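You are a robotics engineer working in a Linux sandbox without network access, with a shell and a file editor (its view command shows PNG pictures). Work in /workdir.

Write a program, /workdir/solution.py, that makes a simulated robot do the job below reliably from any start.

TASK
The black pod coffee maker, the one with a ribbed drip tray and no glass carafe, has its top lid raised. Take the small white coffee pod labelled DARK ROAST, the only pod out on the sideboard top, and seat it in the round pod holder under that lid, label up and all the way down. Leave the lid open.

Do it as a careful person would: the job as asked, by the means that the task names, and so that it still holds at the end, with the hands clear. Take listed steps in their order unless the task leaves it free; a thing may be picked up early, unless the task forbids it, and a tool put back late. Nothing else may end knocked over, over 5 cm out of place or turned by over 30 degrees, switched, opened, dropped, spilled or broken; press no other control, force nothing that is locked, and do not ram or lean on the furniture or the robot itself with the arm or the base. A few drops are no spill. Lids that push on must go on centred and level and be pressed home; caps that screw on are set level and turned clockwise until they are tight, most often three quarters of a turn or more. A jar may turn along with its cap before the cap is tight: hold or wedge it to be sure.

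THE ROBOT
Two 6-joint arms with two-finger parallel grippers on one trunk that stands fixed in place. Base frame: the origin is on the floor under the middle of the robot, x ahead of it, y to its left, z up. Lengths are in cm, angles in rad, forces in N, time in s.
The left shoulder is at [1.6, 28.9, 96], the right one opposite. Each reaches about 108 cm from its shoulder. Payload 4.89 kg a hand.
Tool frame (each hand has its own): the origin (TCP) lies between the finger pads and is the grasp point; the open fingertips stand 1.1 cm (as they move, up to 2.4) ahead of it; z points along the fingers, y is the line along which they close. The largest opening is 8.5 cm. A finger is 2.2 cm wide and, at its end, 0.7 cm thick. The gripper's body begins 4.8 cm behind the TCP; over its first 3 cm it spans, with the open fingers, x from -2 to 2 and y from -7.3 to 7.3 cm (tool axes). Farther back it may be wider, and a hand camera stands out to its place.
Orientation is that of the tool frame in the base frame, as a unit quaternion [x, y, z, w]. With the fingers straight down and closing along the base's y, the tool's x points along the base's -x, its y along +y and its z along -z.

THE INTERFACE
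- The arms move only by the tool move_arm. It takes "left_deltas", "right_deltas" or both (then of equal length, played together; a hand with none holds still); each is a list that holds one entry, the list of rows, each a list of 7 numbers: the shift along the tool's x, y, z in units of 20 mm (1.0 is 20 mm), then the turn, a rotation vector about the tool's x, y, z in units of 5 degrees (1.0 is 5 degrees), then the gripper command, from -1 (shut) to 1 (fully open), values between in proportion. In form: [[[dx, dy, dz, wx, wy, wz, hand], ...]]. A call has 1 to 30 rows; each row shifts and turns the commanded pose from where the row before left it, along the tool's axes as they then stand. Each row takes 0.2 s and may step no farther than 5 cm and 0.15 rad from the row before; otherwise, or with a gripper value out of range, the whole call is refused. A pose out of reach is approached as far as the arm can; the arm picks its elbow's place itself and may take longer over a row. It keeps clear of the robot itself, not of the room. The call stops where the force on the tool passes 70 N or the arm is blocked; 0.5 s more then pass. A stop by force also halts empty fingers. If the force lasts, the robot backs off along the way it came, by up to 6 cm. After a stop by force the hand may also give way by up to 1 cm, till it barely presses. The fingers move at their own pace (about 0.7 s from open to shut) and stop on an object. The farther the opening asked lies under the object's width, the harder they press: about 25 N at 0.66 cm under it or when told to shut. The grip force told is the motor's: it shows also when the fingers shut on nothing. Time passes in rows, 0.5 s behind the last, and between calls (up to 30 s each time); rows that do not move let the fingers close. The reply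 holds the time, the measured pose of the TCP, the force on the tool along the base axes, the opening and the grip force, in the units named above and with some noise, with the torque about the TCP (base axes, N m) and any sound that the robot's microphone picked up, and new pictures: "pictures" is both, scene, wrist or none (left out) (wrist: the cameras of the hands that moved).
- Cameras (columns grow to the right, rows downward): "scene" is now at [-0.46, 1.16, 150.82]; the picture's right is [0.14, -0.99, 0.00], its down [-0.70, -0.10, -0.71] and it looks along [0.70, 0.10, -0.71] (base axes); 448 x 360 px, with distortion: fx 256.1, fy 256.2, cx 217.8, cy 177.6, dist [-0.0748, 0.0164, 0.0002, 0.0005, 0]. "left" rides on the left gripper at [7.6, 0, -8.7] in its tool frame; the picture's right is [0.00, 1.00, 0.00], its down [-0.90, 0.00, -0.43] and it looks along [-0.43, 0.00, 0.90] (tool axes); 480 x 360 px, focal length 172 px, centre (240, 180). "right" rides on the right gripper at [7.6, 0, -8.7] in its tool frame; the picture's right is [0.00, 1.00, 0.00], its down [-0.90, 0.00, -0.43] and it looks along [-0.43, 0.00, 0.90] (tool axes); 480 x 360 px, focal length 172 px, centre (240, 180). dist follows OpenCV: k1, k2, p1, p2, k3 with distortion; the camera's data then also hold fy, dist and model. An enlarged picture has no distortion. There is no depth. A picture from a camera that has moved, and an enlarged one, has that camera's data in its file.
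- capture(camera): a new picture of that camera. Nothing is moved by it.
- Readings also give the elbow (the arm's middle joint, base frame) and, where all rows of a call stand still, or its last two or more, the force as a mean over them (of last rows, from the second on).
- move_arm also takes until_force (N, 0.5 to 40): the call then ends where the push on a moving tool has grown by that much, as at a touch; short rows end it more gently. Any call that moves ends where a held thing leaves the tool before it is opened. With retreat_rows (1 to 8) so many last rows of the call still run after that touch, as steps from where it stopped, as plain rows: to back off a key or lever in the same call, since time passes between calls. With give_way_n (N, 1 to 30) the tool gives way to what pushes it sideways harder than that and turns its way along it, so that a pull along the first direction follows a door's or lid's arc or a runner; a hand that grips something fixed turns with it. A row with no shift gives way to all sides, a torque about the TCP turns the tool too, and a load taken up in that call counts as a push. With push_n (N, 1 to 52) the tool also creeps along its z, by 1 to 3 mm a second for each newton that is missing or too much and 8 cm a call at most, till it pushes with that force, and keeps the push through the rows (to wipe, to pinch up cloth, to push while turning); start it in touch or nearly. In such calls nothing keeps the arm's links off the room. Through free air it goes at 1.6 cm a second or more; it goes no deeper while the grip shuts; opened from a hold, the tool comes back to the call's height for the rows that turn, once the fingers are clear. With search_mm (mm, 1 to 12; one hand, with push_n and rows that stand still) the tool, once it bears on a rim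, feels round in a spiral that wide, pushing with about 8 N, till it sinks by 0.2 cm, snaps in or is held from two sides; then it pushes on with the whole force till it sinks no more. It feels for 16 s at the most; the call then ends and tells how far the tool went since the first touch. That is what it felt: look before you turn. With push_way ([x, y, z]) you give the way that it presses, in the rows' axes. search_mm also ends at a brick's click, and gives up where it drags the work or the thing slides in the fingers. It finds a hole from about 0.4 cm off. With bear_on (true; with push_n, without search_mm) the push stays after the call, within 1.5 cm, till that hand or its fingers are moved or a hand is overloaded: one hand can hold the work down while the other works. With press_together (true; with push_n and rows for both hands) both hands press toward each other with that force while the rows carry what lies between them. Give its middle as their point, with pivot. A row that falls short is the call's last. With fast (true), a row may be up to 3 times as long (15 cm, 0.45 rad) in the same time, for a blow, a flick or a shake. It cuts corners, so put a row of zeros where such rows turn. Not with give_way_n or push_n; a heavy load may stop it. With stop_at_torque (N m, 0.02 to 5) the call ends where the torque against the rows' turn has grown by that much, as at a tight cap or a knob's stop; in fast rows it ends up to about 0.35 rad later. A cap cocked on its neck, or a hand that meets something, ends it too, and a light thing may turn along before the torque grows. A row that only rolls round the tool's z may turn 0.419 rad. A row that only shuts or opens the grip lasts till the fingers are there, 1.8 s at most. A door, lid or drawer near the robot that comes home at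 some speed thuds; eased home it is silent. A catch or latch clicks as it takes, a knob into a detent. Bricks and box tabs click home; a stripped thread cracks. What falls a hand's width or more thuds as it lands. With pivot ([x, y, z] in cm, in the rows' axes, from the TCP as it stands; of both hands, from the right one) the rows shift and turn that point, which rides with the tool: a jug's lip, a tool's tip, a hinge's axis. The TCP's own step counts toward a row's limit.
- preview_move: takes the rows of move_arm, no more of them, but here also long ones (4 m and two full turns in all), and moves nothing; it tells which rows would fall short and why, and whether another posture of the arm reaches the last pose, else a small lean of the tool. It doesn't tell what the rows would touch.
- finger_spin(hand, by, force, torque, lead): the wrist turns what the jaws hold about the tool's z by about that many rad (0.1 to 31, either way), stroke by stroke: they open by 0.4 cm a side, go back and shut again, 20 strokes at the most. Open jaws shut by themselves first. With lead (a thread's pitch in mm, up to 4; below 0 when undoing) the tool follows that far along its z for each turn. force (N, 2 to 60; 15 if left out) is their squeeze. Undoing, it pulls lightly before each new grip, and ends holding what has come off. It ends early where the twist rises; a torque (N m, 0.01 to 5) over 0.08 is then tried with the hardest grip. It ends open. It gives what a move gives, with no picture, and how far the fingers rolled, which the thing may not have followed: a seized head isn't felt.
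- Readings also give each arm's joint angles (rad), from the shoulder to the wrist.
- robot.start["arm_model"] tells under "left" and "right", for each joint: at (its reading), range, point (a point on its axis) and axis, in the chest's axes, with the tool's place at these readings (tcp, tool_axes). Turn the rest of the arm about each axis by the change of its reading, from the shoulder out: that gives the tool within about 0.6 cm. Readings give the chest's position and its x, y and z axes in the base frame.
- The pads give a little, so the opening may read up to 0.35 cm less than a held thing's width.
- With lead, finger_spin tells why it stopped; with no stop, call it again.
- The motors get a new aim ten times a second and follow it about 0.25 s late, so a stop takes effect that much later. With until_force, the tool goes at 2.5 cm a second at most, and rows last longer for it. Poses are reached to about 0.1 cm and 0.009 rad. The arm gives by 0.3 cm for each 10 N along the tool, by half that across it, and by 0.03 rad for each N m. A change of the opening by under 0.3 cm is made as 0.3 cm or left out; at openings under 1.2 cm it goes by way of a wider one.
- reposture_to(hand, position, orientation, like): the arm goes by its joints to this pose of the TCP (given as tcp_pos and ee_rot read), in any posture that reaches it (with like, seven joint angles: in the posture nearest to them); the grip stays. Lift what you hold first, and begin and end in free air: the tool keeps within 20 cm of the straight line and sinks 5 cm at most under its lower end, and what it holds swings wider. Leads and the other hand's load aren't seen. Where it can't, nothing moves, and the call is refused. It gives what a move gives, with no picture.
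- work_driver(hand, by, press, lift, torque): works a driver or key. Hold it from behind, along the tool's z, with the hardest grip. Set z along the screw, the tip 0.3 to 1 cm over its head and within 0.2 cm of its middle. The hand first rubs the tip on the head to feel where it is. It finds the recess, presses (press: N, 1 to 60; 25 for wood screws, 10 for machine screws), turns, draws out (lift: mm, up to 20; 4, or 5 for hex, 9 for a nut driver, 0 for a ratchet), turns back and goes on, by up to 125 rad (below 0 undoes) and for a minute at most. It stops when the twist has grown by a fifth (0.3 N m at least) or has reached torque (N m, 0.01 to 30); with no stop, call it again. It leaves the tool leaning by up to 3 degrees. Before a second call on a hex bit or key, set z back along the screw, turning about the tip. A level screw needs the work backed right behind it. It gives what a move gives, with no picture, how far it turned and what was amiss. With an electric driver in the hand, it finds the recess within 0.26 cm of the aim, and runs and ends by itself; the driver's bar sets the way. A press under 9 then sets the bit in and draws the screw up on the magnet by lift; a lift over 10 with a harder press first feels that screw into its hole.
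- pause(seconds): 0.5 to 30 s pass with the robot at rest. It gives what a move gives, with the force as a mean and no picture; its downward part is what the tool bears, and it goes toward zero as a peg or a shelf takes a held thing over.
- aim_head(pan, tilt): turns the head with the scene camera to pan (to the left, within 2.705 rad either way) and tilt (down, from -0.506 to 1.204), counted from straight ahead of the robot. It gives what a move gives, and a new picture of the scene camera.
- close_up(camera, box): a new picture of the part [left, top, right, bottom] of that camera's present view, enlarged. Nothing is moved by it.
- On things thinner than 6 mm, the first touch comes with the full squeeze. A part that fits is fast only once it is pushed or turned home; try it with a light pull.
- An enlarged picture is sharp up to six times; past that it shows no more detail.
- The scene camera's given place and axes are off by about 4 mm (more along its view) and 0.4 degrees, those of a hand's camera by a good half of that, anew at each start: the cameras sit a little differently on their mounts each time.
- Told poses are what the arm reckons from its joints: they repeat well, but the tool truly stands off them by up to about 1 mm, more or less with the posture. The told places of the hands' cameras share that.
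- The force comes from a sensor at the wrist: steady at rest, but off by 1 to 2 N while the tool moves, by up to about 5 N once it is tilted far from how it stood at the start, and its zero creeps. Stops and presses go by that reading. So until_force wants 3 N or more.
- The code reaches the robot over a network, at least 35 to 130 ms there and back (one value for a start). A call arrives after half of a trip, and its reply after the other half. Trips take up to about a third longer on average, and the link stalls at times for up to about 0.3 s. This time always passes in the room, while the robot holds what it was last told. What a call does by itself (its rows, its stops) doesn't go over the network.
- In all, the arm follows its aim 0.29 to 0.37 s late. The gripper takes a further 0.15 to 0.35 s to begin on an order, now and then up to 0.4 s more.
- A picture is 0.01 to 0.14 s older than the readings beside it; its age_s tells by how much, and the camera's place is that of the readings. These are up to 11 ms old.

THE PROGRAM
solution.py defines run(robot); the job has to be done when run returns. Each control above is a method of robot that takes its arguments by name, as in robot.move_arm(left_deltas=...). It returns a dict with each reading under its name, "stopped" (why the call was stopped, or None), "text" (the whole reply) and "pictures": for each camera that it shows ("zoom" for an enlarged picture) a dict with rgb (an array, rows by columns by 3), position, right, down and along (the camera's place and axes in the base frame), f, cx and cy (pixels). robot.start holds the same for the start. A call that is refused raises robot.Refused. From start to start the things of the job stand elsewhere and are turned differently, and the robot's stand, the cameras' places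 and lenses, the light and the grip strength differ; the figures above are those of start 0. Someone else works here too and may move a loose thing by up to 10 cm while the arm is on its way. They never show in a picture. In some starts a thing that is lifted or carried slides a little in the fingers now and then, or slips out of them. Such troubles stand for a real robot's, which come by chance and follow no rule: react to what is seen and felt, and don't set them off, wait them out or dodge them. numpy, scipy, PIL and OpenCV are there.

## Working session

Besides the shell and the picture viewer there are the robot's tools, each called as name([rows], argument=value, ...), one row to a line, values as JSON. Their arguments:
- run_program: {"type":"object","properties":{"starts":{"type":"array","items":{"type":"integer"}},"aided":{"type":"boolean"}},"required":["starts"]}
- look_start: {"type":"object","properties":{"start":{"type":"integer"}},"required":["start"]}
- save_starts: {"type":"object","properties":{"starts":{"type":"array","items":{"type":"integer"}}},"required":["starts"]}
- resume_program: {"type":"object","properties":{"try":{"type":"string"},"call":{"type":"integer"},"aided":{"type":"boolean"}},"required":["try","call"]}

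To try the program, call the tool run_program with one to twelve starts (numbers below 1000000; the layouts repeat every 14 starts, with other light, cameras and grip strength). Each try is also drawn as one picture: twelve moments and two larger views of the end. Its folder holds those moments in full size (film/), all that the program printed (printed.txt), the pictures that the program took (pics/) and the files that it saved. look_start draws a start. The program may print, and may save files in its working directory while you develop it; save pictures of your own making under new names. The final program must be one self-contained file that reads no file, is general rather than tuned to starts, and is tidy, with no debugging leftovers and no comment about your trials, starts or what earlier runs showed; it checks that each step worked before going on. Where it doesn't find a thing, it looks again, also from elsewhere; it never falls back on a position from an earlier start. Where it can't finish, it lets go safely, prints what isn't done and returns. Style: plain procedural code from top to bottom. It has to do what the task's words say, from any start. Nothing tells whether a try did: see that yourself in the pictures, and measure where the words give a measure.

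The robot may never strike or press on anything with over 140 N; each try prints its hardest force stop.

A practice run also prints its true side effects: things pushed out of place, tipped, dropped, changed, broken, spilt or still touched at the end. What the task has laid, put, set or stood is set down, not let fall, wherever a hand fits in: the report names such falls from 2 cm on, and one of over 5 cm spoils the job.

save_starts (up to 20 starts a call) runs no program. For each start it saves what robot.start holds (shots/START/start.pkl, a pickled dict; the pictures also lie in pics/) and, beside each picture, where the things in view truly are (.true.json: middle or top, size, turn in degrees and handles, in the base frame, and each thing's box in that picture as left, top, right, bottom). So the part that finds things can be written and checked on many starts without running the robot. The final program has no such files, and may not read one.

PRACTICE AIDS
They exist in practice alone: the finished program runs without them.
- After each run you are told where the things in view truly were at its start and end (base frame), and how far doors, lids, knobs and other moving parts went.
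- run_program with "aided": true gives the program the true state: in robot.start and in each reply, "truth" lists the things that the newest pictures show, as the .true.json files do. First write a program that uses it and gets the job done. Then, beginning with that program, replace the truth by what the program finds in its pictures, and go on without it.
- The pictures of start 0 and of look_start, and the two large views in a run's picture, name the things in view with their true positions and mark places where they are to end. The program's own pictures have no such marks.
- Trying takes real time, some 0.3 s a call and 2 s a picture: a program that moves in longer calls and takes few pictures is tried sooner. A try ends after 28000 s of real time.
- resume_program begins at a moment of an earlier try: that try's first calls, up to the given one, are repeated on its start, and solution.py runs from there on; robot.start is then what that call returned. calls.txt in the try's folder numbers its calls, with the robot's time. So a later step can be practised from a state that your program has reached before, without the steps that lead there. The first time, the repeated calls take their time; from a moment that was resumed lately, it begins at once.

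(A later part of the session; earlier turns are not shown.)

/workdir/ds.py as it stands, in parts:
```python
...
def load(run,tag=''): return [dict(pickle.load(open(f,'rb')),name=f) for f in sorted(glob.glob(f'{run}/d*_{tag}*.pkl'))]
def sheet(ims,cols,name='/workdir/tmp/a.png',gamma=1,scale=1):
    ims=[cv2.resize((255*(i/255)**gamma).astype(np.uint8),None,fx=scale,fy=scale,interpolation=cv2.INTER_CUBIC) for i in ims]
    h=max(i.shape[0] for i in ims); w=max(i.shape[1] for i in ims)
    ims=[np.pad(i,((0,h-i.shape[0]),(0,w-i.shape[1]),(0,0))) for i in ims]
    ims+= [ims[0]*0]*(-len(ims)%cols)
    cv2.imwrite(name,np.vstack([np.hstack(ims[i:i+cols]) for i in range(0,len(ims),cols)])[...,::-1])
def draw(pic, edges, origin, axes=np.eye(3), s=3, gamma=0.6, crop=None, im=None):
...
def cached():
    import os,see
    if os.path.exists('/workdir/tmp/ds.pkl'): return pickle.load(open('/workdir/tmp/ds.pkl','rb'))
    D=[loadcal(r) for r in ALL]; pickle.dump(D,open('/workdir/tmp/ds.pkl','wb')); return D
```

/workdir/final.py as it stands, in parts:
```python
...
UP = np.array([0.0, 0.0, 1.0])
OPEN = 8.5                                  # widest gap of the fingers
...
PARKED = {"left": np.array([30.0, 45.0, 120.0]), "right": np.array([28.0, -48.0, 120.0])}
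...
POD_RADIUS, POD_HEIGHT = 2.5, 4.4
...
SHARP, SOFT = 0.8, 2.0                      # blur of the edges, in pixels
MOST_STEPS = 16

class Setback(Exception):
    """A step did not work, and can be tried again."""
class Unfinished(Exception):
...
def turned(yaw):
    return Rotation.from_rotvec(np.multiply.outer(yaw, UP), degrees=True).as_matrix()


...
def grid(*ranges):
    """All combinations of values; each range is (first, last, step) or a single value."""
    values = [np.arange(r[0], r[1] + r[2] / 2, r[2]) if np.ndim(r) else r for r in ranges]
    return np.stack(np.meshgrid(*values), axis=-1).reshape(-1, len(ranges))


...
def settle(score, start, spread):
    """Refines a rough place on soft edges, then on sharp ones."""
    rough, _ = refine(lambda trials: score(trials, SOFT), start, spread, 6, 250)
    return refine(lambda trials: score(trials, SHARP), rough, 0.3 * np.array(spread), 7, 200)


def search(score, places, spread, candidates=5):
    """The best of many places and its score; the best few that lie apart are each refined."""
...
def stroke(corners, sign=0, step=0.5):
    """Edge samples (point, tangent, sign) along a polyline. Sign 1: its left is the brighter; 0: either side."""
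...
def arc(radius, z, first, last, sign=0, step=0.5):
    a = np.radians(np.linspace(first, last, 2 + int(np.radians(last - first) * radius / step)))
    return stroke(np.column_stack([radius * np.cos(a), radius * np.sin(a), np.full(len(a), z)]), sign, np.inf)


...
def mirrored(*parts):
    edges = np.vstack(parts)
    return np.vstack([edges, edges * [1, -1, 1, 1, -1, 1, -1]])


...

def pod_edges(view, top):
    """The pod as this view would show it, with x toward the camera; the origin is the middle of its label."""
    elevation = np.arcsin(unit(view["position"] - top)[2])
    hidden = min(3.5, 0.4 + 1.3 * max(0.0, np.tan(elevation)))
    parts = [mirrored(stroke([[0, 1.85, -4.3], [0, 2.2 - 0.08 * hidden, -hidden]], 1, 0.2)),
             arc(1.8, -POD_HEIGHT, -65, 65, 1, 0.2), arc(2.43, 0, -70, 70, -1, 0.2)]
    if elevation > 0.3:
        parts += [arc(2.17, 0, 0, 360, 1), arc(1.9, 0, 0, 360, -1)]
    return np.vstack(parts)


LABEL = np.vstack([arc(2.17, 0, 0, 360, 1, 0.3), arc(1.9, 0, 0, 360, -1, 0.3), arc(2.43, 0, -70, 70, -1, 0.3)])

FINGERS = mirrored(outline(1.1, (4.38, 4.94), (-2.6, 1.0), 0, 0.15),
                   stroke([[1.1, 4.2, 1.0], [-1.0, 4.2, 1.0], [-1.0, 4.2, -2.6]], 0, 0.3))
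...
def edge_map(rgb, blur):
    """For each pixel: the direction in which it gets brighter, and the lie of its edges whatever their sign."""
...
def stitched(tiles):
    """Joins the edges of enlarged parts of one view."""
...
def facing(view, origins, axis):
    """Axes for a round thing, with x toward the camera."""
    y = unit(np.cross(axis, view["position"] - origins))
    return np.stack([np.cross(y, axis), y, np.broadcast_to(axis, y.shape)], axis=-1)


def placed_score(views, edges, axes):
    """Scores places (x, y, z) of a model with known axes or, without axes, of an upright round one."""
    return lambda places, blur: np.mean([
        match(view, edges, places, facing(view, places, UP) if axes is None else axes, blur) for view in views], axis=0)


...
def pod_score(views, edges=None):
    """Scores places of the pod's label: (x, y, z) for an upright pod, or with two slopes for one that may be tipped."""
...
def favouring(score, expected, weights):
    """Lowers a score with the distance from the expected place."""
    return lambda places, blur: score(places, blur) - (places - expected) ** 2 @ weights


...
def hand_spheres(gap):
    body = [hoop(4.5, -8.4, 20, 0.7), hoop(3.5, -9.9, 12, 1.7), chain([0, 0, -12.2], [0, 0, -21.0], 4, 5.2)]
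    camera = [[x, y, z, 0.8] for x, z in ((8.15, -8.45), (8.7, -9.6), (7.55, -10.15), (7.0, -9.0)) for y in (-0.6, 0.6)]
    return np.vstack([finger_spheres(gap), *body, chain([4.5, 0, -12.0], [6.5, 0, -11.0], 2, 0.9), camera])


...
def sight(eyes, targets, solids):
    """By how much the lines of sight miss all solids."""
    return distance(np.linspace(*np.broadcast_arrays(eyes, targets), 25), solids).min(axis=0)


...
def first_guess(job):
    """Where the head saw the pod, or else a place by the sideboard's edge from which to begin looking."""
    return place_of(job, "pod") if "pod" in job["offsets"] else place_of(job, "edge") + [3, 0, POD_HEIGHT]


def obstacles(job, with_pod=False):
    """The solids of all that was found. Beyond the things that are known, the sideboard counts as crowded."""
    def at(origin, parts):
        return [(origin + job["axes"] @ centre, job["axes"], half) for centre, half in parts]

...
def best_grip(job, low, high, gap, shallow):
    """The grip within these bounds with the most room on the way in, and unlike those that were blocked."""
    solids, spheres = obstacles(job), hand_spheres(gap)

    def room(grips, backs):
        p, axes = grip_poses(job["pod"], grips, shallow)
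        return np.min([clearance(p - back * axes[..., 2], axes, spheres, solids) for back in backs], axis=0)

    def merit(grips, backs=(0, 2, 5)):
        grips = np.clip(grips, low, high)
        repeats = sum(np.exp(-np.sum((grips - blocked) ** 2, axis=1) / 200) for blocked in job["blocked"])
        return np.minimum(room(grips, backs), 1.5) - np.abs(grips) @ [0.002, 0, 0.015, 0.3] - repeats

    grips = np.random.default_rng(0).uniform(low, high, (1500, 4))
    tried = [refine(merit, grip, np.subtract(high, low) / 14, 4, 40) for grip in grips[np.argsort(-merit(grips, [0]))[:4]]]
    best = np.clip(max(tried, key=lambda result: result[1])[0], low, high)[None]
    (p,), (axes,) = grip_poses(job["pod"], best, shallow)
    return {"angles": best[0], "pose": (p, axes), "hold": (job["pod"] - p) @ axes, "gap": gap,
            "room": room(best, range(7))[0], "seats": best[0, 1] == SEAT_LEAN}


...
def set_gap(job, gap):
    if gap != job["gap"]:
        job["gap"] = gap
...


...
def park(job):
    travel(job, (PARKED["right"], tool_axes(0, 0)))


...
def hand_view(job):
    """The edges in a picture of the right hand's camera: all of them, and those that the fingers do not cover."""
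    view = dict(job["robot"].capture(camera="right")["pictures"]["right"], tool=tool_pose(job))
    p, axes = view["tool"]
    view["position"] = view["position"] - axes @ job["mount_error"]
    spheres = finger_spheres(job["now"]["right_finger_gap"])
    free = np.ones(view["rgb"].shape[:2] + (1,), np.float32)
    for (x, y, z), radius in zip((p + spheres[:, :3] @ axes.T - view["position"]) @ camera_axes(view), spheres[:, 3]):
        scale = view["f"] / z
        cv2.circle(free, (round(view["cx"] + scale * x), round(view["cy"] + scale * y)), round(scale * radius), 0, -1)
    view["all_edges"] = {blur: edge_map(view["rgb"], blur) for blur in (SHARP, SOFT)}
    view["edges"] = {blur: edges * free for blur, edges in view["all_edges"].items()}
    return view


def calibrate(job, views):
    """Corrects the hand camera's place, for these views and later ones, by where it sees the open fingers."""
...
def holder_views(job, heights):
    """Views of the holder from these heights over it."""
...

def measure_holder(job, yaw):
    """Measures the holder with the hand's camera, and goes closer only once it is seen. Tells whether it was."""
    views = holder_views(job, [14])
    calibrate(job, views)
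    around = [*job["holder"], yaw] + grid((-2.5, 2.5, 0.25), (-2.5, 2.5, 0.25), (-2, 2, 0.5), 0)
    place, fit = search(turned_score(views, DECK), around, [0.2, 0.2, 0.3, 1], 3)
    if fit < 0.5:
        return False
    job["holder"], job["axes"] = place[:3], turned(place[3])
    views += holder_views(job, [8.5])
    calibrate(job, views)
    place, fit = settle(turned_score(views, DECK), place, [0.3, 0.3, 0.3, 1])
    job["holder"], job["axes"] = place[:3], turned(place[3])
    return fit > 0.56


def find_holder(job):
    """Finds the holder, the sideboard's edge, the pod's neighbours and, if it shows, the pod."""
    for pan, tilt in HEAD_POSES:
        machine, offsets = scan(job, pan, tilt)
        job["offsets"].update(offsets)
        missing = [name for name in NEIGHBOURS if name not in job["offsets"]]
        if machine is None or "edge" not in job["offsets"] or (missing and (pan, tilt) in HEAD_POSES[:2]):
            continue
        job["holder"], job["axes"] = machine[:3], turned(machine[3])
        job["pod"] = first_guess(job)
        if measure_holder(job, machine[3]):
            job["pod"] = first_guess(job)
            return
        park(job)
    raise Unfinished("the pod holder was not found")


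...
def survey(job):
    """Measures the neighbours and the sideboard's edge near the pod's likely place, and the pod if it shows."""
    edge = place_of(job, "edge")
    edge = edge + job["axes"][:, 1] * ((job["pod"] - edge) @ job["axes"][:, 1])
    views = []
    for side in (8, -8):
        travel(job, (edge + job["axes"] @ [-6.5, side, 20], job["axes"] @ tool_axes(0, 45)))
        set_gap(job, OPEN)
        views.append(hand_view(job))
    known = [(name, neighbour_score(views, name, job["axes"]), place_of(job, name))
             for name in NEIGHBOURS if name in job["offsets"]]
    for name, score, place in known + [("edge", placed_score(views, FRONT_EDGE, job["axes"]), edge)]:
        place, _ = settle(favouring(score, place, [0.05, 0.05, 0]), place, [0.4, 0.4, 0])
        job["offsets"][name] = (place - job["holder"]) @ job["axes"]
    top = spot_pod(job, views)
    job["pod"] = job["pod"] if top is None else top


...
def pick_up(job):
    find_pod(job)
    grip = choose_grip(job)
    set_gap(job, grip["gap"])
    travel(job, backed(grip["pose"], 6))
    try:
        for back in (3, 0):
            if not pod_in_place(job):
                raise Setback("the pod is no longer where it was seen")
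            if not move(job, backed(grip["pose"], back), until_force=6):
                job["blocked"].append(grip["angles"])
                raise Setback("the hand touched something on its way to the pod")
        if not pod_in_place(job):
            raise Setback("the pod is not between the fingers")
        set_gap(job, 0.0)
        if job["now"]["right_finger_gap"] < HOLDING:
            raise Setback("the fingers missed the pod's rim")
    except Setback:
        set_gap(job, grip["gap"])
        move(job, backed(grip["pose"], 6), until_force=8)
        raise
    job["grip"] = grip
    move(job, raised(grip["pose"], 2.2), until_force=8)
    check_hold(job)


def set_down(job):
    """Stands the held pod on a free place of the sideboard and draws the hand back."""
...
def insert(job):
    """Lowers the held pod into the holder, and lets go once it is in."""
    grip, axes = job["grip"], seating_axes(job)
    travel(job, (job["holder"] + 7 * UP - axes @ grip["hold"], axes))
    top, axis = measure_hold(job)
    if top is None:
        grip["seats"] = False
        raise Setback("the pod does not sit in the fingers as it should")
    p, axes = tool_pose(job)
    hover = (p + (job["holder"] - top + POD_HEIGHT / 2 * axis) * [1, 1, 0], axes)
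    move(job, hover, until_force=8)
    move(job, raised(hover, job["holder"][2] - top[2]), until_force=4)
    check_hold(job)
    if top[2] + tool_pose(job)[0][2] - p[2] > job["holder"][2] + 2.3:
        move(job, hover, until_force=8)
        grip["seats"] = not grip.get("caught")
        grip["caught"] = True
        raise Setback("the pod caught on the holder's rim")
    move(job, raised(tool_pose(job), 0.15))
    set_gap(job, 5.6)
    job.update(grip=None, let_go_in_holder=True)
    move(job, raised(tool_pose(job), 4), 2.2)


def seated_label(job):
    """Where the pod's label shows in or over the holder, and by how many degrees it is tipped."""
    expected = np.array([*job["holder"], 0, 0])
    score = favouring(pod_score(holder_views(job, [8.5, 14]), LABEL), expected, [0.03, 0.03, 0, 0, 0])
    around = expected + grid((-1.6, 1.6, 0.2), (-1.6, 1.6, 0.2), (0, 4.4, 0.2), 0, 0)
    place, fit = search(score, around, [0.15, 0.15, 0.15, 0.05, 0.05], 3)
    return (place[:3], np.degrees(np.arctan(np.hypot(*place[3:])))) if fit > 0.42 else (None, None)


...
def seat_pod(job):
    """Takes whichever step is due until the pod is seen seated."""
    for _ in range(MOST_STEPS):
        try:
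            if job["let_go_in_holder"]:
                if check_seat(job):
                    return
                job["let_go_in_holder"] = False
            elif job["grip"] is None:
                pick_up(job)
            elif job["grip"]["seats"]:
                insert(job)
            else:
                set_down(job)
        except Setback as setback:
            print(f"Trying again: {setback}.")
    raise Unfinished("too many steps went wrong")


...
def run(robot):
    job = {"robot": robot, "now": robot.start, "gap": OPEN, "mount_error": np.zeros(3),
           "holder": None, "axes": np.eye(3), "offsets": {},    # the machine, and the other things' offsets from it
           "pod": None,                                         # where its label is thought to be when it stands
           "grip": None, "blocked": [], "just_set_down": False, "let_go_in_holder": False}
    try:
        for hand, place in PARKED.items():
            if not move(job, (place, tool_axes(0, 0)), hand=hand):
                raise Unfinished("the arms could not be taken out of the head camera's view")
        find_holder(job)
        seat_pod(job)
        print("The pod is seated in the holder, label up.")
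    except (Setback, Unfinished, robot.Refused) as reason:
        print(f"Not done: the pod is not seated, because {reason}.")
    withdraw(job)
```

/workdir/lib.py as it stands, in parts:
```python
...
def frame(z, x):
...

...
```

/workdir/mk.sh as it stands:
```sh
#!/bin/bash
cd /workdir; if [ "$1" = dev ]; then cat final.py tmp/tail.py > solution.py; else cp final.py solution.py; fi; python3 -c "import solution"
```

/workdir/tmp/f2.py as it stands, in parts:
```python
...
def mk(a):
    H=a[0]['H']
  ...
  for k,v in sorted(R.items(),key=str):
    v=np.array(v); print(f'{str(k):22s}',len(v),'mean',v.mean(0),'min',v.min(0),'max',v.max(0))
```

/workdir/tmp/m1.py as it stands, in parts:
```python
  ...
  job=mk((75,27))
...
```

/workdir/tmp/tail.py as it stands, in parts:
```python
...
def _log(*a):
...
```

View /workdir/runs/024_start81/film.png

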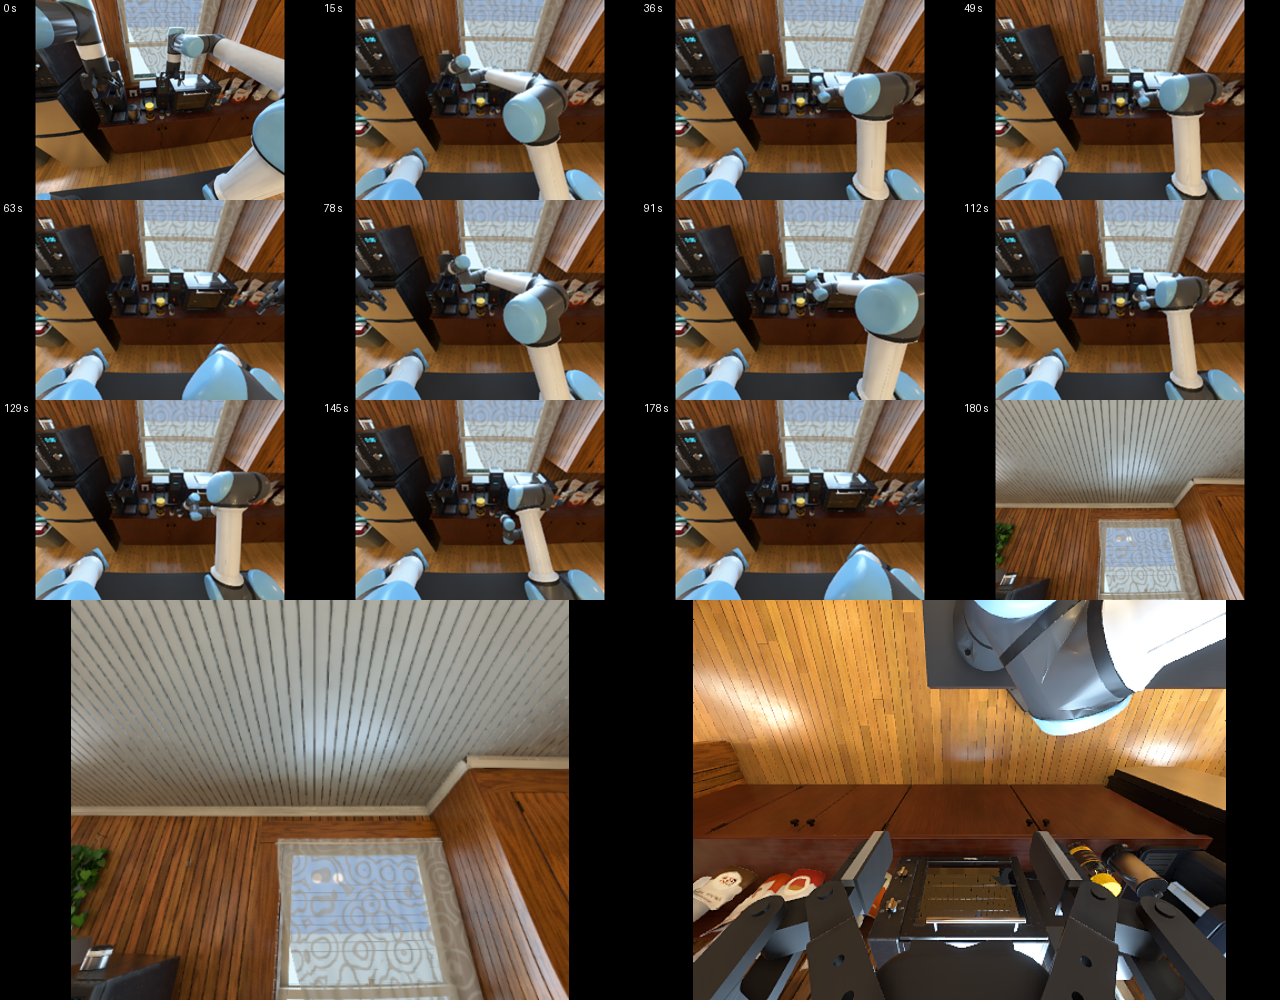

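```bash
cd /workdir && cat > tmp/st.py <<'EOF'
import sys,glob,re,numpy as np
np.set_printoptions(precision=2,suppress=True,linewidth=200,sign=' ',floatmode='fixed')
HOLE={0:(80,32),1:(75,22),2:(70,27),3:(75,27),4:(70,27),5:(75,22),6:(75,27),7:(75,22),8:(75,32),9:(75,27),10:(70,27),11:(75,27),12:(75,22),13:(80,22)}
num=lambda l:[float(x) for x in re.findall(r'-?\d+\.\d+',l)]
import collections; R=collections.defaultdict(list)
for d in sorted(sum([glob.glob(f'runs/{p}_*') for p in sys.argv[1:]],[])):
    L=open(d+'/log.txt').read().split('\n'); H=np.array([*HOLE[int(d.split('start')[1])%14],101.4])
    i=[k for k,l in enumerate(L) if 'measure_holder -> True' in l]
    if not i: continue
    v=num(L[i[0]-1]); R['holder'].append([*(v[:3]-H),*v[3:]])
    for k,l in enumerate(L):
        if 'seated_label ->' in l and 'None' not in l: v=num(l); R['seated'].append([*(v[:3]-H-[0,0,.2]),v[3],num(L[k-1])[-1]])
        if 'measure_hold ->' in l and 'None' not in l: v=num(l); R['hold'].append([*(v[:3]-H-[0,0,7]),*v[3:5],num(L[k-1])[-1]])
        if 'pod_in_place -> True' in l and 'settle' in L[k-1]: R['in place'].append([num(L[k-1])[-1]])
        if 'look_around -> True' in l: R['close look'].append([num(L[k-2])[-1]])
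        if 'survey:' in l:
            v=[num(x) for x in L[k:k+16] if 'settle' in x][:5]
            if len(v)==5:
                for n,x,t in zip(('oven','drip','spice','coffee','edge'),v,([71,-26],[80.5,-23],[69,-15],[70.5,-3.5],[64.5,0])): R[n].append([*(np.array(x[:2])-t-H[:2]+[75,27])*[1,n!='edge'],x[3]])
    R['scan'].append([num(l)[-1] for l in L[3:11]])
for k,v in R.items():
    v=np.array(v); print(f'{k:10s}',len(v),'mean',v.mean(0),'sd',v.std(0),'min',v.min(0),'max',v.max(0))
EOF
python3 tmp/st.py 021 022 023
```

```text
holder     20 mean [ 0.08  0.05 -0.03  0.37  0.76] sd [ 0.07  0.06  0.09  0.27  0.01] min [-0.05 -0.09 -0.22 -0.23  0.74] max [ 0.20  0.17  0.16  0.85  0.78]
oven       26 mean [ 0.08 -0.07  0.37] sd [ 0.10  0.13  0.05] min [-0.18 -0.33  0.18] max [ 0.24  0.36  0.44]
drip       26 mean [-0.14  0.02  0.33] sd [ 0.19  0.10  0.10] min [-0.49 -0.30  0.04] max [ 0.38  0.17  0.47]
spice      26 mean [-0.01  0.04  0.76] sd [ 0.15  0.12  0.14] min [-0.58 -0.17  0.19] max [ 0.25  0.48  0.89]
coffee     26 mean [-0.02 -0.11  0.54] sd [ 0.12  0.18  0.17] min [-0.24 -0.50  0.00] max [ 0.18  0.24  0.71]
edge       26 mean [ 0.05  0.00  0.41] sd [ 0.07  0.00  0.06] min [-0.05 -0.00  0.25] max [ 0.20 -0.00  0.51]
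in place   82 mean [ 0.78] sd [ 0.13] min [ 0.47] max [ 0.94]
hold       22 mean [ 0.13  0.07 -0.25 -0.01 -0.03  0.72] sd [ 0.14  0.19  0.42  0.04  0.03  0.08] min [-0.13 -0.23 -1.35 -0.06 -0.08  0.59] max [ 0.65  0.74  0.19  0.06  0.03  0.91]
seated     19 mean [ 0.33  0.31 -0.11  0.40  0.84] sd [ 0.15  0.14  0.09  0.18  0.03] min [-0.06  0.02 -0.26  0.12  0.78] max [ 0.52  0.56  0.09  0.81  0.88]
scan       20 mean [ 0.63  0.63  0.51  0.60  0.64  0.65  0.89  0.73] sd [ 0.02  0.02  0.03  0.03  0.03  0.03  0.01  0.01] min [ 0.57  0.58  0.45  0.53  0.55  0.59  0.87  0.71] max [ 0.67  0.67  0.58  0.64  0.69  0.71  0.91  0.76]
close look 11 mean [ 0.64] sd [ 0.08] min [ 0.48] max [ 0.80]
```

```bash
cd /workdir && cat > tmp/lk.py <<'EOF'
import sys,glob,re,json,pickle,numpy as np,cv2
sys.path.insert(0,'/workdir')
import final as F
num=lambda l:[float(x) for x in re.findall(r'-?\d+\.\d+',l)]
out=[]
for d in sorted(sum([glob.glob(f'runs/{p}_*') for p in ('021','022','023','024')],[])):
    L=open(d+'/log.txt').read().split('\n')
    pics=[(f,json.load(open(f))) for f in sorted(glob.glob(d+'/pics/*_right.json'))]
    for k,l in enumerate(L):
        if 'spot_pod ->' in l and 'move' in L[k-2]:
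            m=num(L[k-2]); p=np.array(m[:3]); R=F.Rotation.from_euler('ZXY',m[3:6],degrees=True).as_matrix()
            f,j=min(pics,key=lambda fj:np.linalg.norm(fj[1]['position']-p-R@F.CAMERA))
            v={k:np.array(x) if isinstance(x,list) else x for k,x in j.items()}; v['rgb']=cv2.imread(f[:-4]+'png')[...,::-1].copy()
            v.update(top=np.array(num(l)),fit=num(L[k-1])[-1],name=f,tool=(p,R)); out.append(v)
pickle.dump(out,open('tmp/lk.pkl','wb'))
out.sort(key=lambda v:v['fit']); print([(v['name'][5:17],v['fit']) for v in out][:8],len(out))
from ds import draw,sheet
ims=[]
for v in out[:4]+out[-2:]:
    v['edges']={b:F.edge_map(v['rgb'],b) for b in (F.SHARP,F.SOFT)}
    t,q=F.settle(F.pod_score([v]),v['top'],[.3,.3,0])
    im=draw(v,F.pod_edges(v,t),t,F.facing(v,t,F.UP),s=6,gamma=0.8,crop=50); ims.append(cv2.resize(im,(400,440)))
sheet(ims,3)
EOF
python3 tmp/lk.py
```

```text
[('023_start9/p', 0.48), ('022_start72/', 0.55), ('023_start44/', 0.57), ('022_start72/', 0.58), ('022_start76/', 0.6), ('023_start44/', 0.6), ('023_start81/', 0.61), ('022_start81/', 0.62)] 32
```

View /workdir/tmp/a.png

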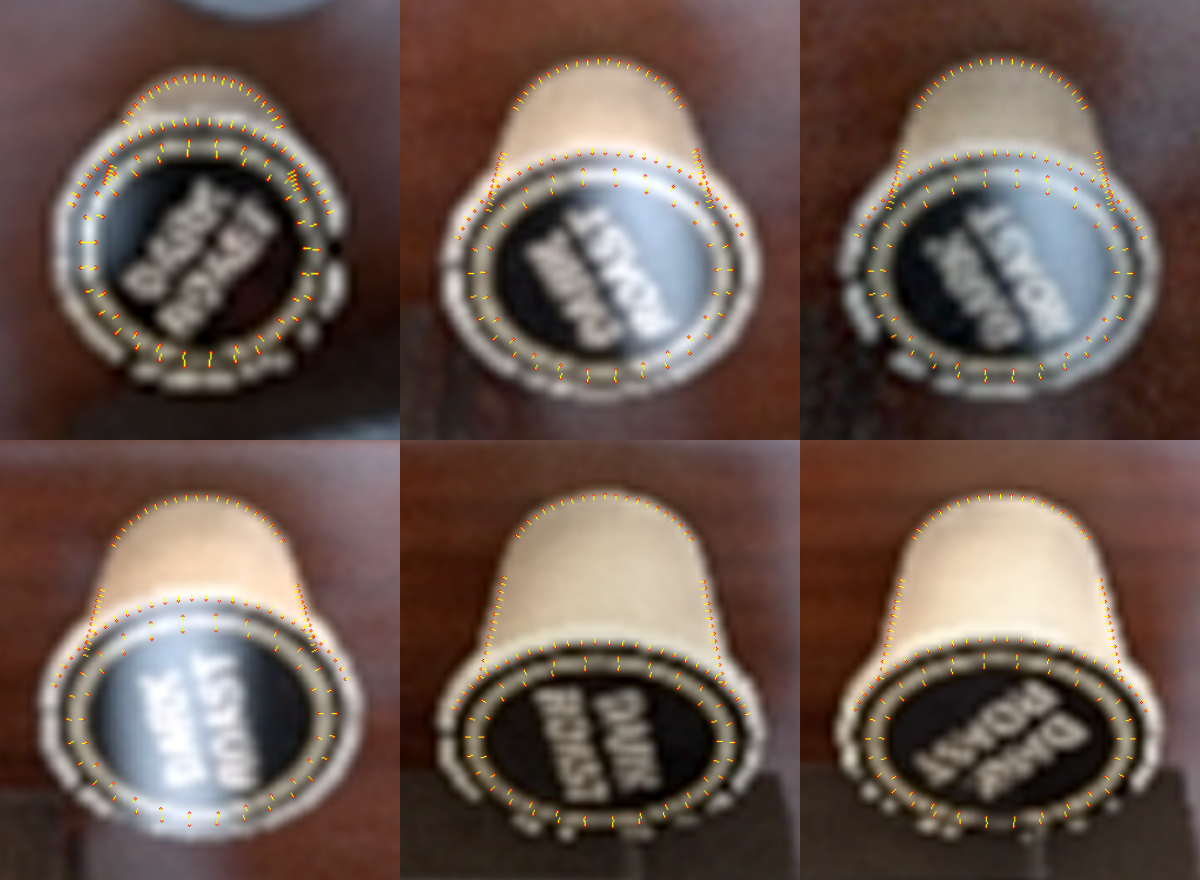

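```bash
cd /workdir && cat > tmp/lk2.py <<'EOF'
import sys,pickle,collections; sys.path[:0]=['/workdir','/workdir/tmp']
import final as F, numpy as np
from final import *
from ds import cached
np.set_printoptions(precision=2,suppress=True,linewidth=250,sign=' ',floatmode='fixed')
old=F.pod_edges
def variant(bottom,ring,outer):
    BODY=np.vstack([mirrored(stroke([[0,1.85,-4.3],[0,2.17,-0.4]],1,0.2)),arc(1.8,-POD_HEIGHT,-bottom,bottom,1,0.2)])
    RIM=arc(2.43,0,-70,70,-1,0.2); RINGS=np.vstack([arc(2.17,0,0,360,1,ring),arc(1.9,0,0,360,-1,ring)])
    OUT=mirrored(arc(2.65,-0.05,60,115,1,0.3))
    def f(view,top):
        eye=(view["position"]-top)@facing(view,top,UP)
        share=-BODY[:,2:3]/(max(eye[2],0.1)-BODY[:,2:3])
        past=np.linalg.norm(BODY[:,:2]+share*(eye[:2]-BODY[:,:2]),axis=1)>2.75
        steep=eye[2]>0.3*eye[0]
        return np.vstack([BODY[past],RIM]+([RINGS] if steep else [])+([OUT] if outer and eye[2]>0.6*eye[0] else []))
    return f
V={'old':old,'exact':variant(65,.5,0),'exact80':variant(80,.5,0),'outer':variant(80,.5,1)}
views=[('look',v,v['top']) for v in pickle.load(open('tmp/lk.pkl','rb'))]
from f2 import mk,at
for a in cached():
    top=np.array(a[0]['pod']['centre'])+[0,0,2.2]
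    views.append(('scene',F.stitched(a[1:4]),top))
    job=mk(a)
    for p in a[6:]:
        top=np.array(p['pod']['centre'])+[0,0,2.2]; job['pod']=top
        if p['tag'] in('over','near6','near0','hover') and (p['tag']=='hover' or F.sight(p['position'],top,F.obstacles(job))>2):
            at(job,p); v=F.hand_view(job); del v['all_edges']; v['edges']={k:e.astype(np.float16) for k,e in v['edges'].items()}; views.append((p['tag'],v,top))
R=collections.defaultdict(list)
for tag,v,top in views:
    v['edges']={b:F.edge_map(v['rgb'],b) for b in (F.SHARP,F.SOFT)} if 'edges' not in v else {k:e.astype(np.float32) for k,e in v['edges'].items()}
    for n,f in V.items():
        F.pod_edges=f
        t,q=F.settle(F.pod_score([v]),top,[.4,.4,0.4*(tag=='scene')])
        G=top+F.grid((-12,12,.3),(-12,12,.3),0); G=G[np.linalg.norm(G-top,axis=1)>3.5]
        t2,q2=F.search(F.pod_score([v]),G,[.2,.2,0],3) if tag in('look','over','scene') else (0,0)
        R[tag,n].append([*((t-top)@F.facing(v,top,F.UP))[:2],q,q2])
    del v['edges']
for k,v in sorted(R.items()):
    v=np.array(v); print(f'{str(k):22s}',len(v),'mean',v.mean(0),'min',v.min(0)[:3],'max',v.max(0))
EOF
python3 tmp/lk2.py
```

```text
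('hover', 'exact')     13 mean [-0.01 -0.06  0.67  0.00] min [-0.36 -0.14  0.59] max [ 0.18  0.12  0.79  0.00]
('hover', 'exact80')   13 mean [-0.01 -0.06  0.69  0.00] min [-0.30 -0.14  0.61] max [ 0.19  0.11  0.80  0.00]
('hover', 'old')       13 mean [-0.00 -0.06  0.67  0.00] min [-0.32 -0.14  0.59] max [ 0.19  0.11  0.79  0.00]
('hover', 'outer')     13 mean [-0.01 -0.06  0.69  0.00] min [-0.30 -0.14  0.61] max [ 0.19  0.11  0.80  0.00]
('look', 'exact')      32 mean [ 0.02 -0.01  0.78  0.26] min [-0.35 -0.20  0.59] max [ 0.34  0.36  0.89  0.39]
('look', 'exact80')    32 mean [ 0.02 -0.01  0.79  0.26] min [-0.35 -0.20  0.59] max [ 0.34  0.36  0.89  0.36]
('look', 'old')        32 mean [ 0.03 -0.01  0.70  0.24] min [-0.33 -0.21  0.51] max [ 0.34  0.36  0.84  0.34]
('look', 'outer')      32 mean [ 0.02 -0.01  0.81  0.26] min [-0.35 -0.19  0.63] max [ 0.34  0.36  0.90  0.36]
('near0', 'exact')     14 mean [-0.20 -0.03  0.66  0.00] min [-0.68 -0.23  0.50] max [ 0.27  0.07  0.81  0.00]
('near0', 'exact80')   14 mean [-0.21 -0.04  0.66  0.00] min [-0.69 -0.22  0.51] max [ 0.26  0.07  0.82  0.00]
('near0', 'old')       14 mean [-0.20 -0.03  0.66  0.00] min [-0.68 -0.22  0.51] max [ 0.26  0.07  0.80  0.00]
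('near0', 'outer')     14 mean [-0.21 -0.04  0.66  0.00] min [-0.69 -0.22  0.51] max [ 0.26  0.07  0.82  0.00]
('near6', 'exact')     21 mean [-0.14 -0.01  0.87  0.00] min [-0.79 -0.17  0.73] max [ 0.08  0.17  0.93  0.00]
('near6', 'exact80')   21 mean [-0.15 -0.01  0.87  0.00] min [-0.79 -0.17  0.74] max [ 0.08  0.18  0.93  0.00]
('near6', 'old')       21 mean [-0.15 -0.01  0.84  0.00] min [-0.79 -0.16  0.68] max [ 0.09  0.17  0.93  0.00]
('near6', 'outer')     21 mean [-0.15 -0.01  0.88  0.00] min [-0.79 -0.17  0.77] max [ 0.08  0.17  0.93  0.00]
('over', 'exact')      48 mean [-0.17 -0.01  0.59  0.37] min [-0.78 -0.20  0.44] max [ 0.15  0.29  0.93  0.72]
('over', 'exact80')    48 mean [-0.17 -0.01  0.60  0.38] min [-0.81 -0.19  0.46] max [ 0.16  0.29  0.93  0.71]
('over', 'old')        48 mean [-0.14 -0.01  0.58  0.37] min [-0.84 -0.20  0.44] max [ 0.18  0.28  0.94  0.72]
('over', 'outer')      48 mean [-0.16 -0.01  0.63  0.37] min [-0.81 -0.16  0.51] max [ 0.16  0.25  0.93  0.71]
('scene', 'exact')     17 mean [-0.21 -0.26  0.62  0.31] min [-0.94 -1.23  0.57] max [ 0.37  0.51  0.68  0.37]
('scene', 'exact80')   17 mean [-0.22 -0.25  0.63  0.32] min [-1.17 -1.22  0.58] max [ 0.40  0.52  0.69  0.38]
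('scene', 'old')       17 mean [-0.10 -0.26  0.61  0.31] min [-1.06 -1.22  0.56] max [ 0.49  0.52  0.68  0.36]
('scene', 'outer')     17 mean [-0.05 -0.26  0.66  0.29] min [-0.80 -1.22  0.61] max [ 0.91  0.51  0.72  0.34]
```

```bash
cd /workdir && python3 - <<'EOF'
s=open('final.py').read()
def rep(a,b):
    global s
    assert s.count(a)==1,(s.count(a),a)
    s=s.replace(a,b)
a=s.index('def pod_edges'); b=s.index('FINGERS = ')
s=s[:a]+'''# The pod, about the middle of its label, x toward the camera.
POD_BODY = np.vstack([mirrored(stroke([[0, 1.85, -4.3], [0, 2.17, -0.4]], 1, 0.2)),
                      arc(1.8, -POD_HEIGHT, -80, 80, 1, 0.2)])
POD_RIM_NEAR = arc(2.43, 0, -70, 70, -1, 0.2)
POD_RIM_SIDES = mirrored(arc(2.65, -0.05, 60, 115, 1, 0.3))
POD_RING = np.vstack([arc(2.17, 0, 0, 360, 1), arc(1.9, 0, 0, 360, -1)])
POD_LABEL = np.vstack([POD_RING, POD_RIM_NEAR[::2]])

# The open fingers, in the tool frame.
'''+s[b:]
rep('def placed_score(','''def pod_edges(view, top):
    """The edges of the pod that show in a view: the higher the camera, the more label and the less body."""
    eye = (view["position"] - top) @ facing(view, top, UP)
    share = -POD_BODY[:, 2:3] / (max(eye[2], 0.1) - POD_BODY[:, 2:3])
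    at_rim_level = POD_BODY[:, :2] + share * (eye[:2] - POD_BODY[:, :2])
    parts = [POD_BODY[np.linalg.norm(at_rim_level, axis=1) > POD_RADIUS + 0.25], POD_RIM_NEAR]
    parts += [part for part, slope in ((POD_RING, 0.3), (POD_RIM_SIDES, 0.6)) if eye[2] > slope * eye[0]]
    return np.vstack(parts)


def placed_score(''')
rep('[8.5, 14]), LABEL)','[8.5, 14]), POD_LABEL)')
rep('favouring(score, place, [0.05, 0.05, 0])','favouring(score, place, [0.12, 0.12, 0])')
# failed grips, remembered with the pod's place
rep('''"""The grip within these bounds with the most room on the way in, and unlike those that were blocked."""
    solids, spheres = obstacles(job), hand_spheres(gap)
''','''"""The grip within these bounds with the most room on the way in, and unlike those that failed at this place."""
    solids, spheres = obstacles(job), hand_spheres(gap)
    failed = [angles for top, angles in job["failed_grips"] if np.linalg.norm(top - job["pod"]) < 1.0]
''')
rep('''repeats = sum(np.exp(-np.sum((grips - blocked) ** 2, axis=1) / 200) for blocked in job["blocked"])''',
    '''repeats = sum(0.6 * np.exp(-np.sum((grips - angles) ** 2, axis=1) / 200) for angles in failed)''')
rep('''                job["blocked"].append(grip["angles"])\n''','')
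rep('''    except Setback:
        set_gap(job, grip["gap"])
''','''    except Setback:
        job["failed_grips"].append((job["pod"], grip["angles"]))
        set_gap(job, grip["gap"])
''')
rep('"blocked": []','"failed_grips": []')
# a catch on the rim: stand the pod down, measure again, grip again
rep('''        grip["seats"] = not grip.get("caught")
        grip["caught"] = True
''','''        grip["seats"], job["holder_measured"] = False, False
''')
rep('''def measure_holder(job, yaw):
    """Measures the holder with the hand's camera, and goes closer only once it is seen. Tells whether it was."""
    views = holder_views(job, [14])
    calibrate(job, views)
''','''def measure_holder(job):
    """Measures the holder with the hand's camera, which goes closer only once it has seen it."""
    views = holder_views(job, [14])
    calibrate(job, views)
    yaw = Rotation.from_matrix(job["axes"]).as_rotvec(degrees=True)[2]
''')
rep('''    if fit < 0.5:
        return False
''','''    if fit < 0.5:
        raise Setback("the hand's camera does not see the holder")
''')
rep('''    job["holder"], job["axes"] = place[:3], turned(place[3])
    return fit > 0.56
''','''    if fit < 0.56:
        raise Setback("the holder does not look right from close by")
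    job.update(holder=place[:3], axes=turned(place[3]), holder_measured=True)
''')
rep('''        if measure_holder(job, machine[3]):
            job["pod"] = first_guess(job)
            return
        park(job)
''','''        try:
            measure_holder(job)
            job["pod"] = first_guess(job)
            return
        except Setback as setback:
            print(f"Looking again: {setback}.")
            park(job)
''')
rep('''            elif job["grip"] is None:
                pick_up(job)
            elif job["grip"]["seats"]:
                insert(job)
            else:
                set_down(job)
''','''            elif job["grip"] and job["grip"]["seats"]:
                insert(job)
            elif job["grip"]:
                set_down(job)
            elif not job["holder_measured"]:
                measure_holder(job)
            else:
                pick_up(job)
''')
a=s.index('    job = {"robot"'); b=s.index('    try:\n        for hand, place in PARKED')
s=s[:a]+'''    job = {"robot": robot, "now": robot.start, "gap": OPEN, "mount_error": np.zeros(3),
           "holder": None, "axes": np.eye(3),   # the machine's frame
           "offsets": {},                       # the other things' places in that frame
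           "pod": None,                         # where the label of the standing pod is thought to be
           "grip": None,                        # how the pod is held, while it is
           "failed_grips": [], "holder_measured": False, "just_set_down": False, "let_go_in_holder": False}
'''+s[b:]
rep('MOST_STEPS = 16','MOST_STEPS = 20')
open('final.py','w').write(s)
EOF
sed -i 's/"blocked"/"failed_grips"/' tmp/f2.py tmp/m1.py
sed -i "s/if 'measure_holder -> True' in l/if 'measure_holder -> True' in l or l==' pick_up:'/" tmp/st.py
python3 tmp/f2.py
cat > tmp/faults.py <<'EOF'


# ==== FAULTS (dev) ====
_F = {"n": 0}
def _layout(job):
    return int(round(job["holder"][0] / 5) * 5), int(round((job["holder"][1] - 2) / 5) * 5 + 2)
_insert, _seated, _spot, _travel, _pick = insert, seated_label, spot_pod, travel, pick_up
def insert(job):
    if _layout(job) == (80, 32) and not _F.get("off"):      # wrong holder -> catch on the rim
        _F["off"] = True; job["holder"] = job["holder"] + [-0.2, 1.5, 0]; _log("FAULT holder offset")
    if _layout(job) == (75, 22) and not _F.get("drop"):     # slip-out just after the lift
        _F["drop"] = True; _log("FAULT drop")
        job["robot"].move_arm(right_deltas=[[[0] * 6 + [0.6]]]); job["now"] = job["robot"].move_arm(right_deltas=[[[0] * 6 + [-1]]])
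    _insert(job)
def seated_label(job):
    top, tilt = _seated(job)
    if _layout(job) == (75, 32) and not _F.get("proud"):    # looks proud -> press
        _F["proud"] = True; _log("FAULT proud"); return top + [0, 0, 1.0], tilt
    return top, tilt
def pick_up(job):
    if _layout(job) == (70, 27) and not _F.get("lost"):     # believed far from where it is -> search
        _F["lost"] = True; _log("FAULT lost"); job["pod"] = job["holder"] * [1, 1, 0] + [1, -41, job["pod"][2]]
    _pick(job)
EOF
cat final.py tmp/tail.py tmp/faults.py > solution.py; python3 -c "import solution"
```

```text
('absent', np.False_, np.False_) 143 mean [ 0.20] min [-0.08] max [ 0.90]
('absent', np.False_, np.True_) 197 mean [ 0.17] min [-0.07] max [ 0.85]
('absent', np.True_, np.False_) 2 mean [ 0.57] min [ 0.48] max [ 0.65]
('absent', np.True_, np.True_) 2 mean [ 0.60] min [ 0.47] max [ 0.72]
('near0', 'hidden')    9 mean [ 0.00] min [ 0] max [ 0]
('near0', np.True_, np.False_) 3 mean [ 0.10  0.14  0.86] min [ 0.03  0.12  0.83] max [ 0.19  0.16  0.88]
('near0', np.True_, np.True_) 14 mean [ 0.30  0.09  0.66] min [ 0.03  0.00  0.51] max [ 0.65  0.25  0.82]
('near3', 'hidden')    3 mean [ 0.00] min [ 0] max [ 0]
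('near3', np.True_, np.False_) 9 mean [ 0.14  0.05  0.83] min [ 0.01  0.01  0.78] max [ 0.24  0.13  0.90]
('near3', np.True_, np.True_) 14 mean [ 0.26  0.10  0.86] min [ 0.00  0.03  0.73] max [ 0.55  0.23  0.91]
('near6', 'hidden')    2 mean [ 0.00] min [ 0] max [ 0]
('near6', np.True_, np.False_) 10 mean [ 0.09  0.07  0.79] min [ 0.01  0.00  0.71] max [ 0.22  0.22  0.89]
('near6', np.True_, np.True_) 21 mean [ 0.21  0.09  0.88] min [ 0.00  0.00  0.77] max [ 0.74  0.22  0.93]
```

run_program(starts=[84,85,88,92])

```text
start 84: the program ran to its end; ended at 142 s after 74 calls; force stops 0; side effects: none; picture: runs/025_start84/film.png
truly, at the start (base frame, cm): coffee pod middle [73.5, -30.1, 72.2], turned 30.0 degrees
truly, at the end (base frame, cm): coffee pod middle [80.0, 32.1, 99.4], turned 70.0 degrees
truly, parts that move: microwave start button slides from 0 (shut) to 2 (open) mm: -0 at the start, -0 to -0 on the way, -0 at the end; pod coffee maker lid turns from 0 (shut) to 100 (open) degrees: 100 at the start, 100 to 100 on the way, 100 at the end; cup size dial turns from 0 (shut) to 100 (open) degrees: 0 at the start, 0 to 0 on the way, 0 at the end; brew button slides from 0 (shut) to 2 (open) mm: -0 at the start, -0 to -0 on the way, -0 at the end; filter basket slides from 0 (shut) to 115 (open) mm: 0 at the start, 0 to 0 on the way, 0 at the end; microwave stop button slides from 0 (shut) to 2 (open) mm: -0 at the start, -0 to -0 on the way, -0 at the end; toaster oven door turns from 0 (shut) to 88 (open) degrees: -0 at the start, -0 to -0 on the way, -0 at the end; brew switch turns from 0 (shut) to 50 (open) degrees: -0 at the start, -0 to -0 on the way, -0 at the end
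Trying again: the pod caught on the holder's rim.
The pod is seated in the holder, label up.

start 85: the program ran to its end; ended at 72 s after 44 calls; force stops 0; side effects: none; picture: runs/025_start85/film.png
truly, at the start (base frame, cm): coffee pod middle [66.7, -44.8, 72.2], turned -5.0 degrees
truly, at the end (base frame, cm): coffee pod middle [75.2, 22.2, 99.4], turned 38.0 degrees
truly, parts that move: microwave start button slides from 0 (shut) to 2 (open) mm: -0 at the start, -0 to -0 on the way, -0 at the end; microwave stop button slides from 0 (shut) to 2 (open) mm: -0 at the start, -0 to -0 on the way, -0 at the end; microwave time dial turns from 0 (shut) to 330 (open) degrees: 0 at the start, 0 to 0 on the way, 0 at the end; pod coffee maker lid turns from 0 (shut) to 100 (open) degrees: 100 at the start, 100 to 100 on the way, 100 at the end; cup size dial turns from 0 (shut) to 100 (open) degrees: 0 at the start, 0 to 0 on the way, 0 at the end; filter basket slides from 0 (shut) to 115 (open) mm: 0 at the start, 0 to 0 on the way, 0 at the end; brew button slides from 0 (shut) to 2 (open) mm: -0 at the start, -0 to -0 on the way, -0 at the end; toaster oven door turns from 0 (shut) to 88 (open) degrees: -0 at the start, -0 to -0 on the way, -0 at the end
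The pod is seated in the holder, label up.

start 88: the program ran to its end; ended at 106 s after 64 calls; force stops 0; side effects: none; picture: runs/025_start88/film.png
truly, at the start (base frame, cm): coffee pod middle [62.3, -41.3, 72.2], turned -177.0 degrees; pod holder top [70.0, 27.0, 97.2], turned -90.0 degrees; glass baking dish middle [79.0, -48.0, 103.0], turned -90.0 degrees; toaster oven door middle [66.7, -44.6, 86.9], turned to -0.0 degrees (shut 0.0, open 88.0); coffee jar lid middle [65.5, -3.5, 86.6], turned -90.0 degrees; frother lid middle [67.0, 12.5, 86.6], turned -90.0 degrees; cup size dial middle [61.6, 39.0, 91.0], turned to 0.0 degrees (shut 0.0, open 100.0); pod coffee maker lid middle [86.5, 27.0, 112.9], turned to 100.0 degrees (shut 0.0, open 100.0); spice jar cap middle [64.0, -15.0, 79.3], turned -90.0 degrees
truly, at the end (base frame, cm): coffee pod middle [70.6, 27.2, 99.4], turned -128.0 degrees; cup size dial middle [61.6, 39.0, 91.0], turned to 0.0 degrees (shut 0.0, open 100.0)
truly, parts that move: toaster oven door turns from 0 (shut) to 88 (open) degrees: -0 at the start, -0 to -0 on the way, -0 at the end; cup size dial turns from 0 (shut) to 100 (open) degrees: 0 at the start, 0 to 0 on the way, 0 at the end; pod coffee maker lid turns from 0 (shut) to 100 (open) degrees: 100 at the start, 100 to 100 on the way, 100 at the end; microwave start button slides from 0 (shut) to 2 (open) mm: -0 at the start, -0 to -0 on the way, -0 at the end; microwave time dial turns from 0 (shut) to 330 (open) degrees: 0 at the start, 0 to 0 on the way, 0 at the end; microwave stop button slides from 0 (shut) to 2 (open) mm: -0 at the start, -0 to -0 on the way, -0 at the end; brew button slides from 0 (shut) to 2 (open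) mm: -0 at the start, -0 to -0 on the way, -0 at the end; filter basket slides from 0 (shut) to 115 (open) mm: 0 at the start, 0 to 0 on the way, 0 at the end
The pod is seated in the holder, label up.

start 92: the program ran to its end; ended at 80 s after 50 calls; force stops 0; side effects: none; picture: runs/025_start92/film.png
truly, at the start (base frame, cm): coffee pod middle [67.1, -22.4, 72.2], turned 30.0 degrees; microwave start button middle [64.7, 64.4, 120.8], slid to -0.0 (shut 0.0, open 0.2); cup size dial middle [66.6, 44.0, 91.0], turned to 0.0 degrees (shut 0.0, open 100.0); microwave stop button middle [64.7, 68.8, 120.8], slid to -0.0 (shut 0.0, open 0.2); coffee jar lid middle [70.5, 1.5, 86.6], turned -90.0 degrees; pod coffee maker lid middle [91.5, 32.0, 112.9], turned to 100.0 degrees (shut 0.0, open 100.0)
truly, at the end (base frame, cm): coffee pod middle [74.9, 32.0, 99.4], turned 62.0 degrees
truly, parts that move: microwave start button slides from 0 (shut) to 2 (open) mm: -0 at the start, -0 to -0 on the way, -0 at the end; cup size dial turns from 0 (shut) to 100 (open) degrees: 0 at the start, 0 to 0 on the way, 0 at the end; microwave stop button slides from 0 (shut) to 2 (open) mm: -0 at the start, -0 to -0 on the way, -0 at the end; pod coffee maker lid turns from 0 (shut) to 100 (open) degrees: 100 at the start, 100 to 100 on the way, 100 at the end; microwave time dial turns from 0 (shut) to 330 (open) degrees: 0 at the start, 0 to 0 on the way, 0 at the end; brew button slides from 0 (shut) to 2 (open) mm: -0 at the start, -0 to -0 on the way, -0 at the end; filter basket slides from 0 (shut) to 115 (open) mm: 0 at the start, 0 to 0 on the way, 0 at the end; brew switch turns from 0 (shut) to 50 (open) degrees: -0 at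 the start, -0 to -0 on the way, -0 at the end
The pod is seated in the holder, label up.
```

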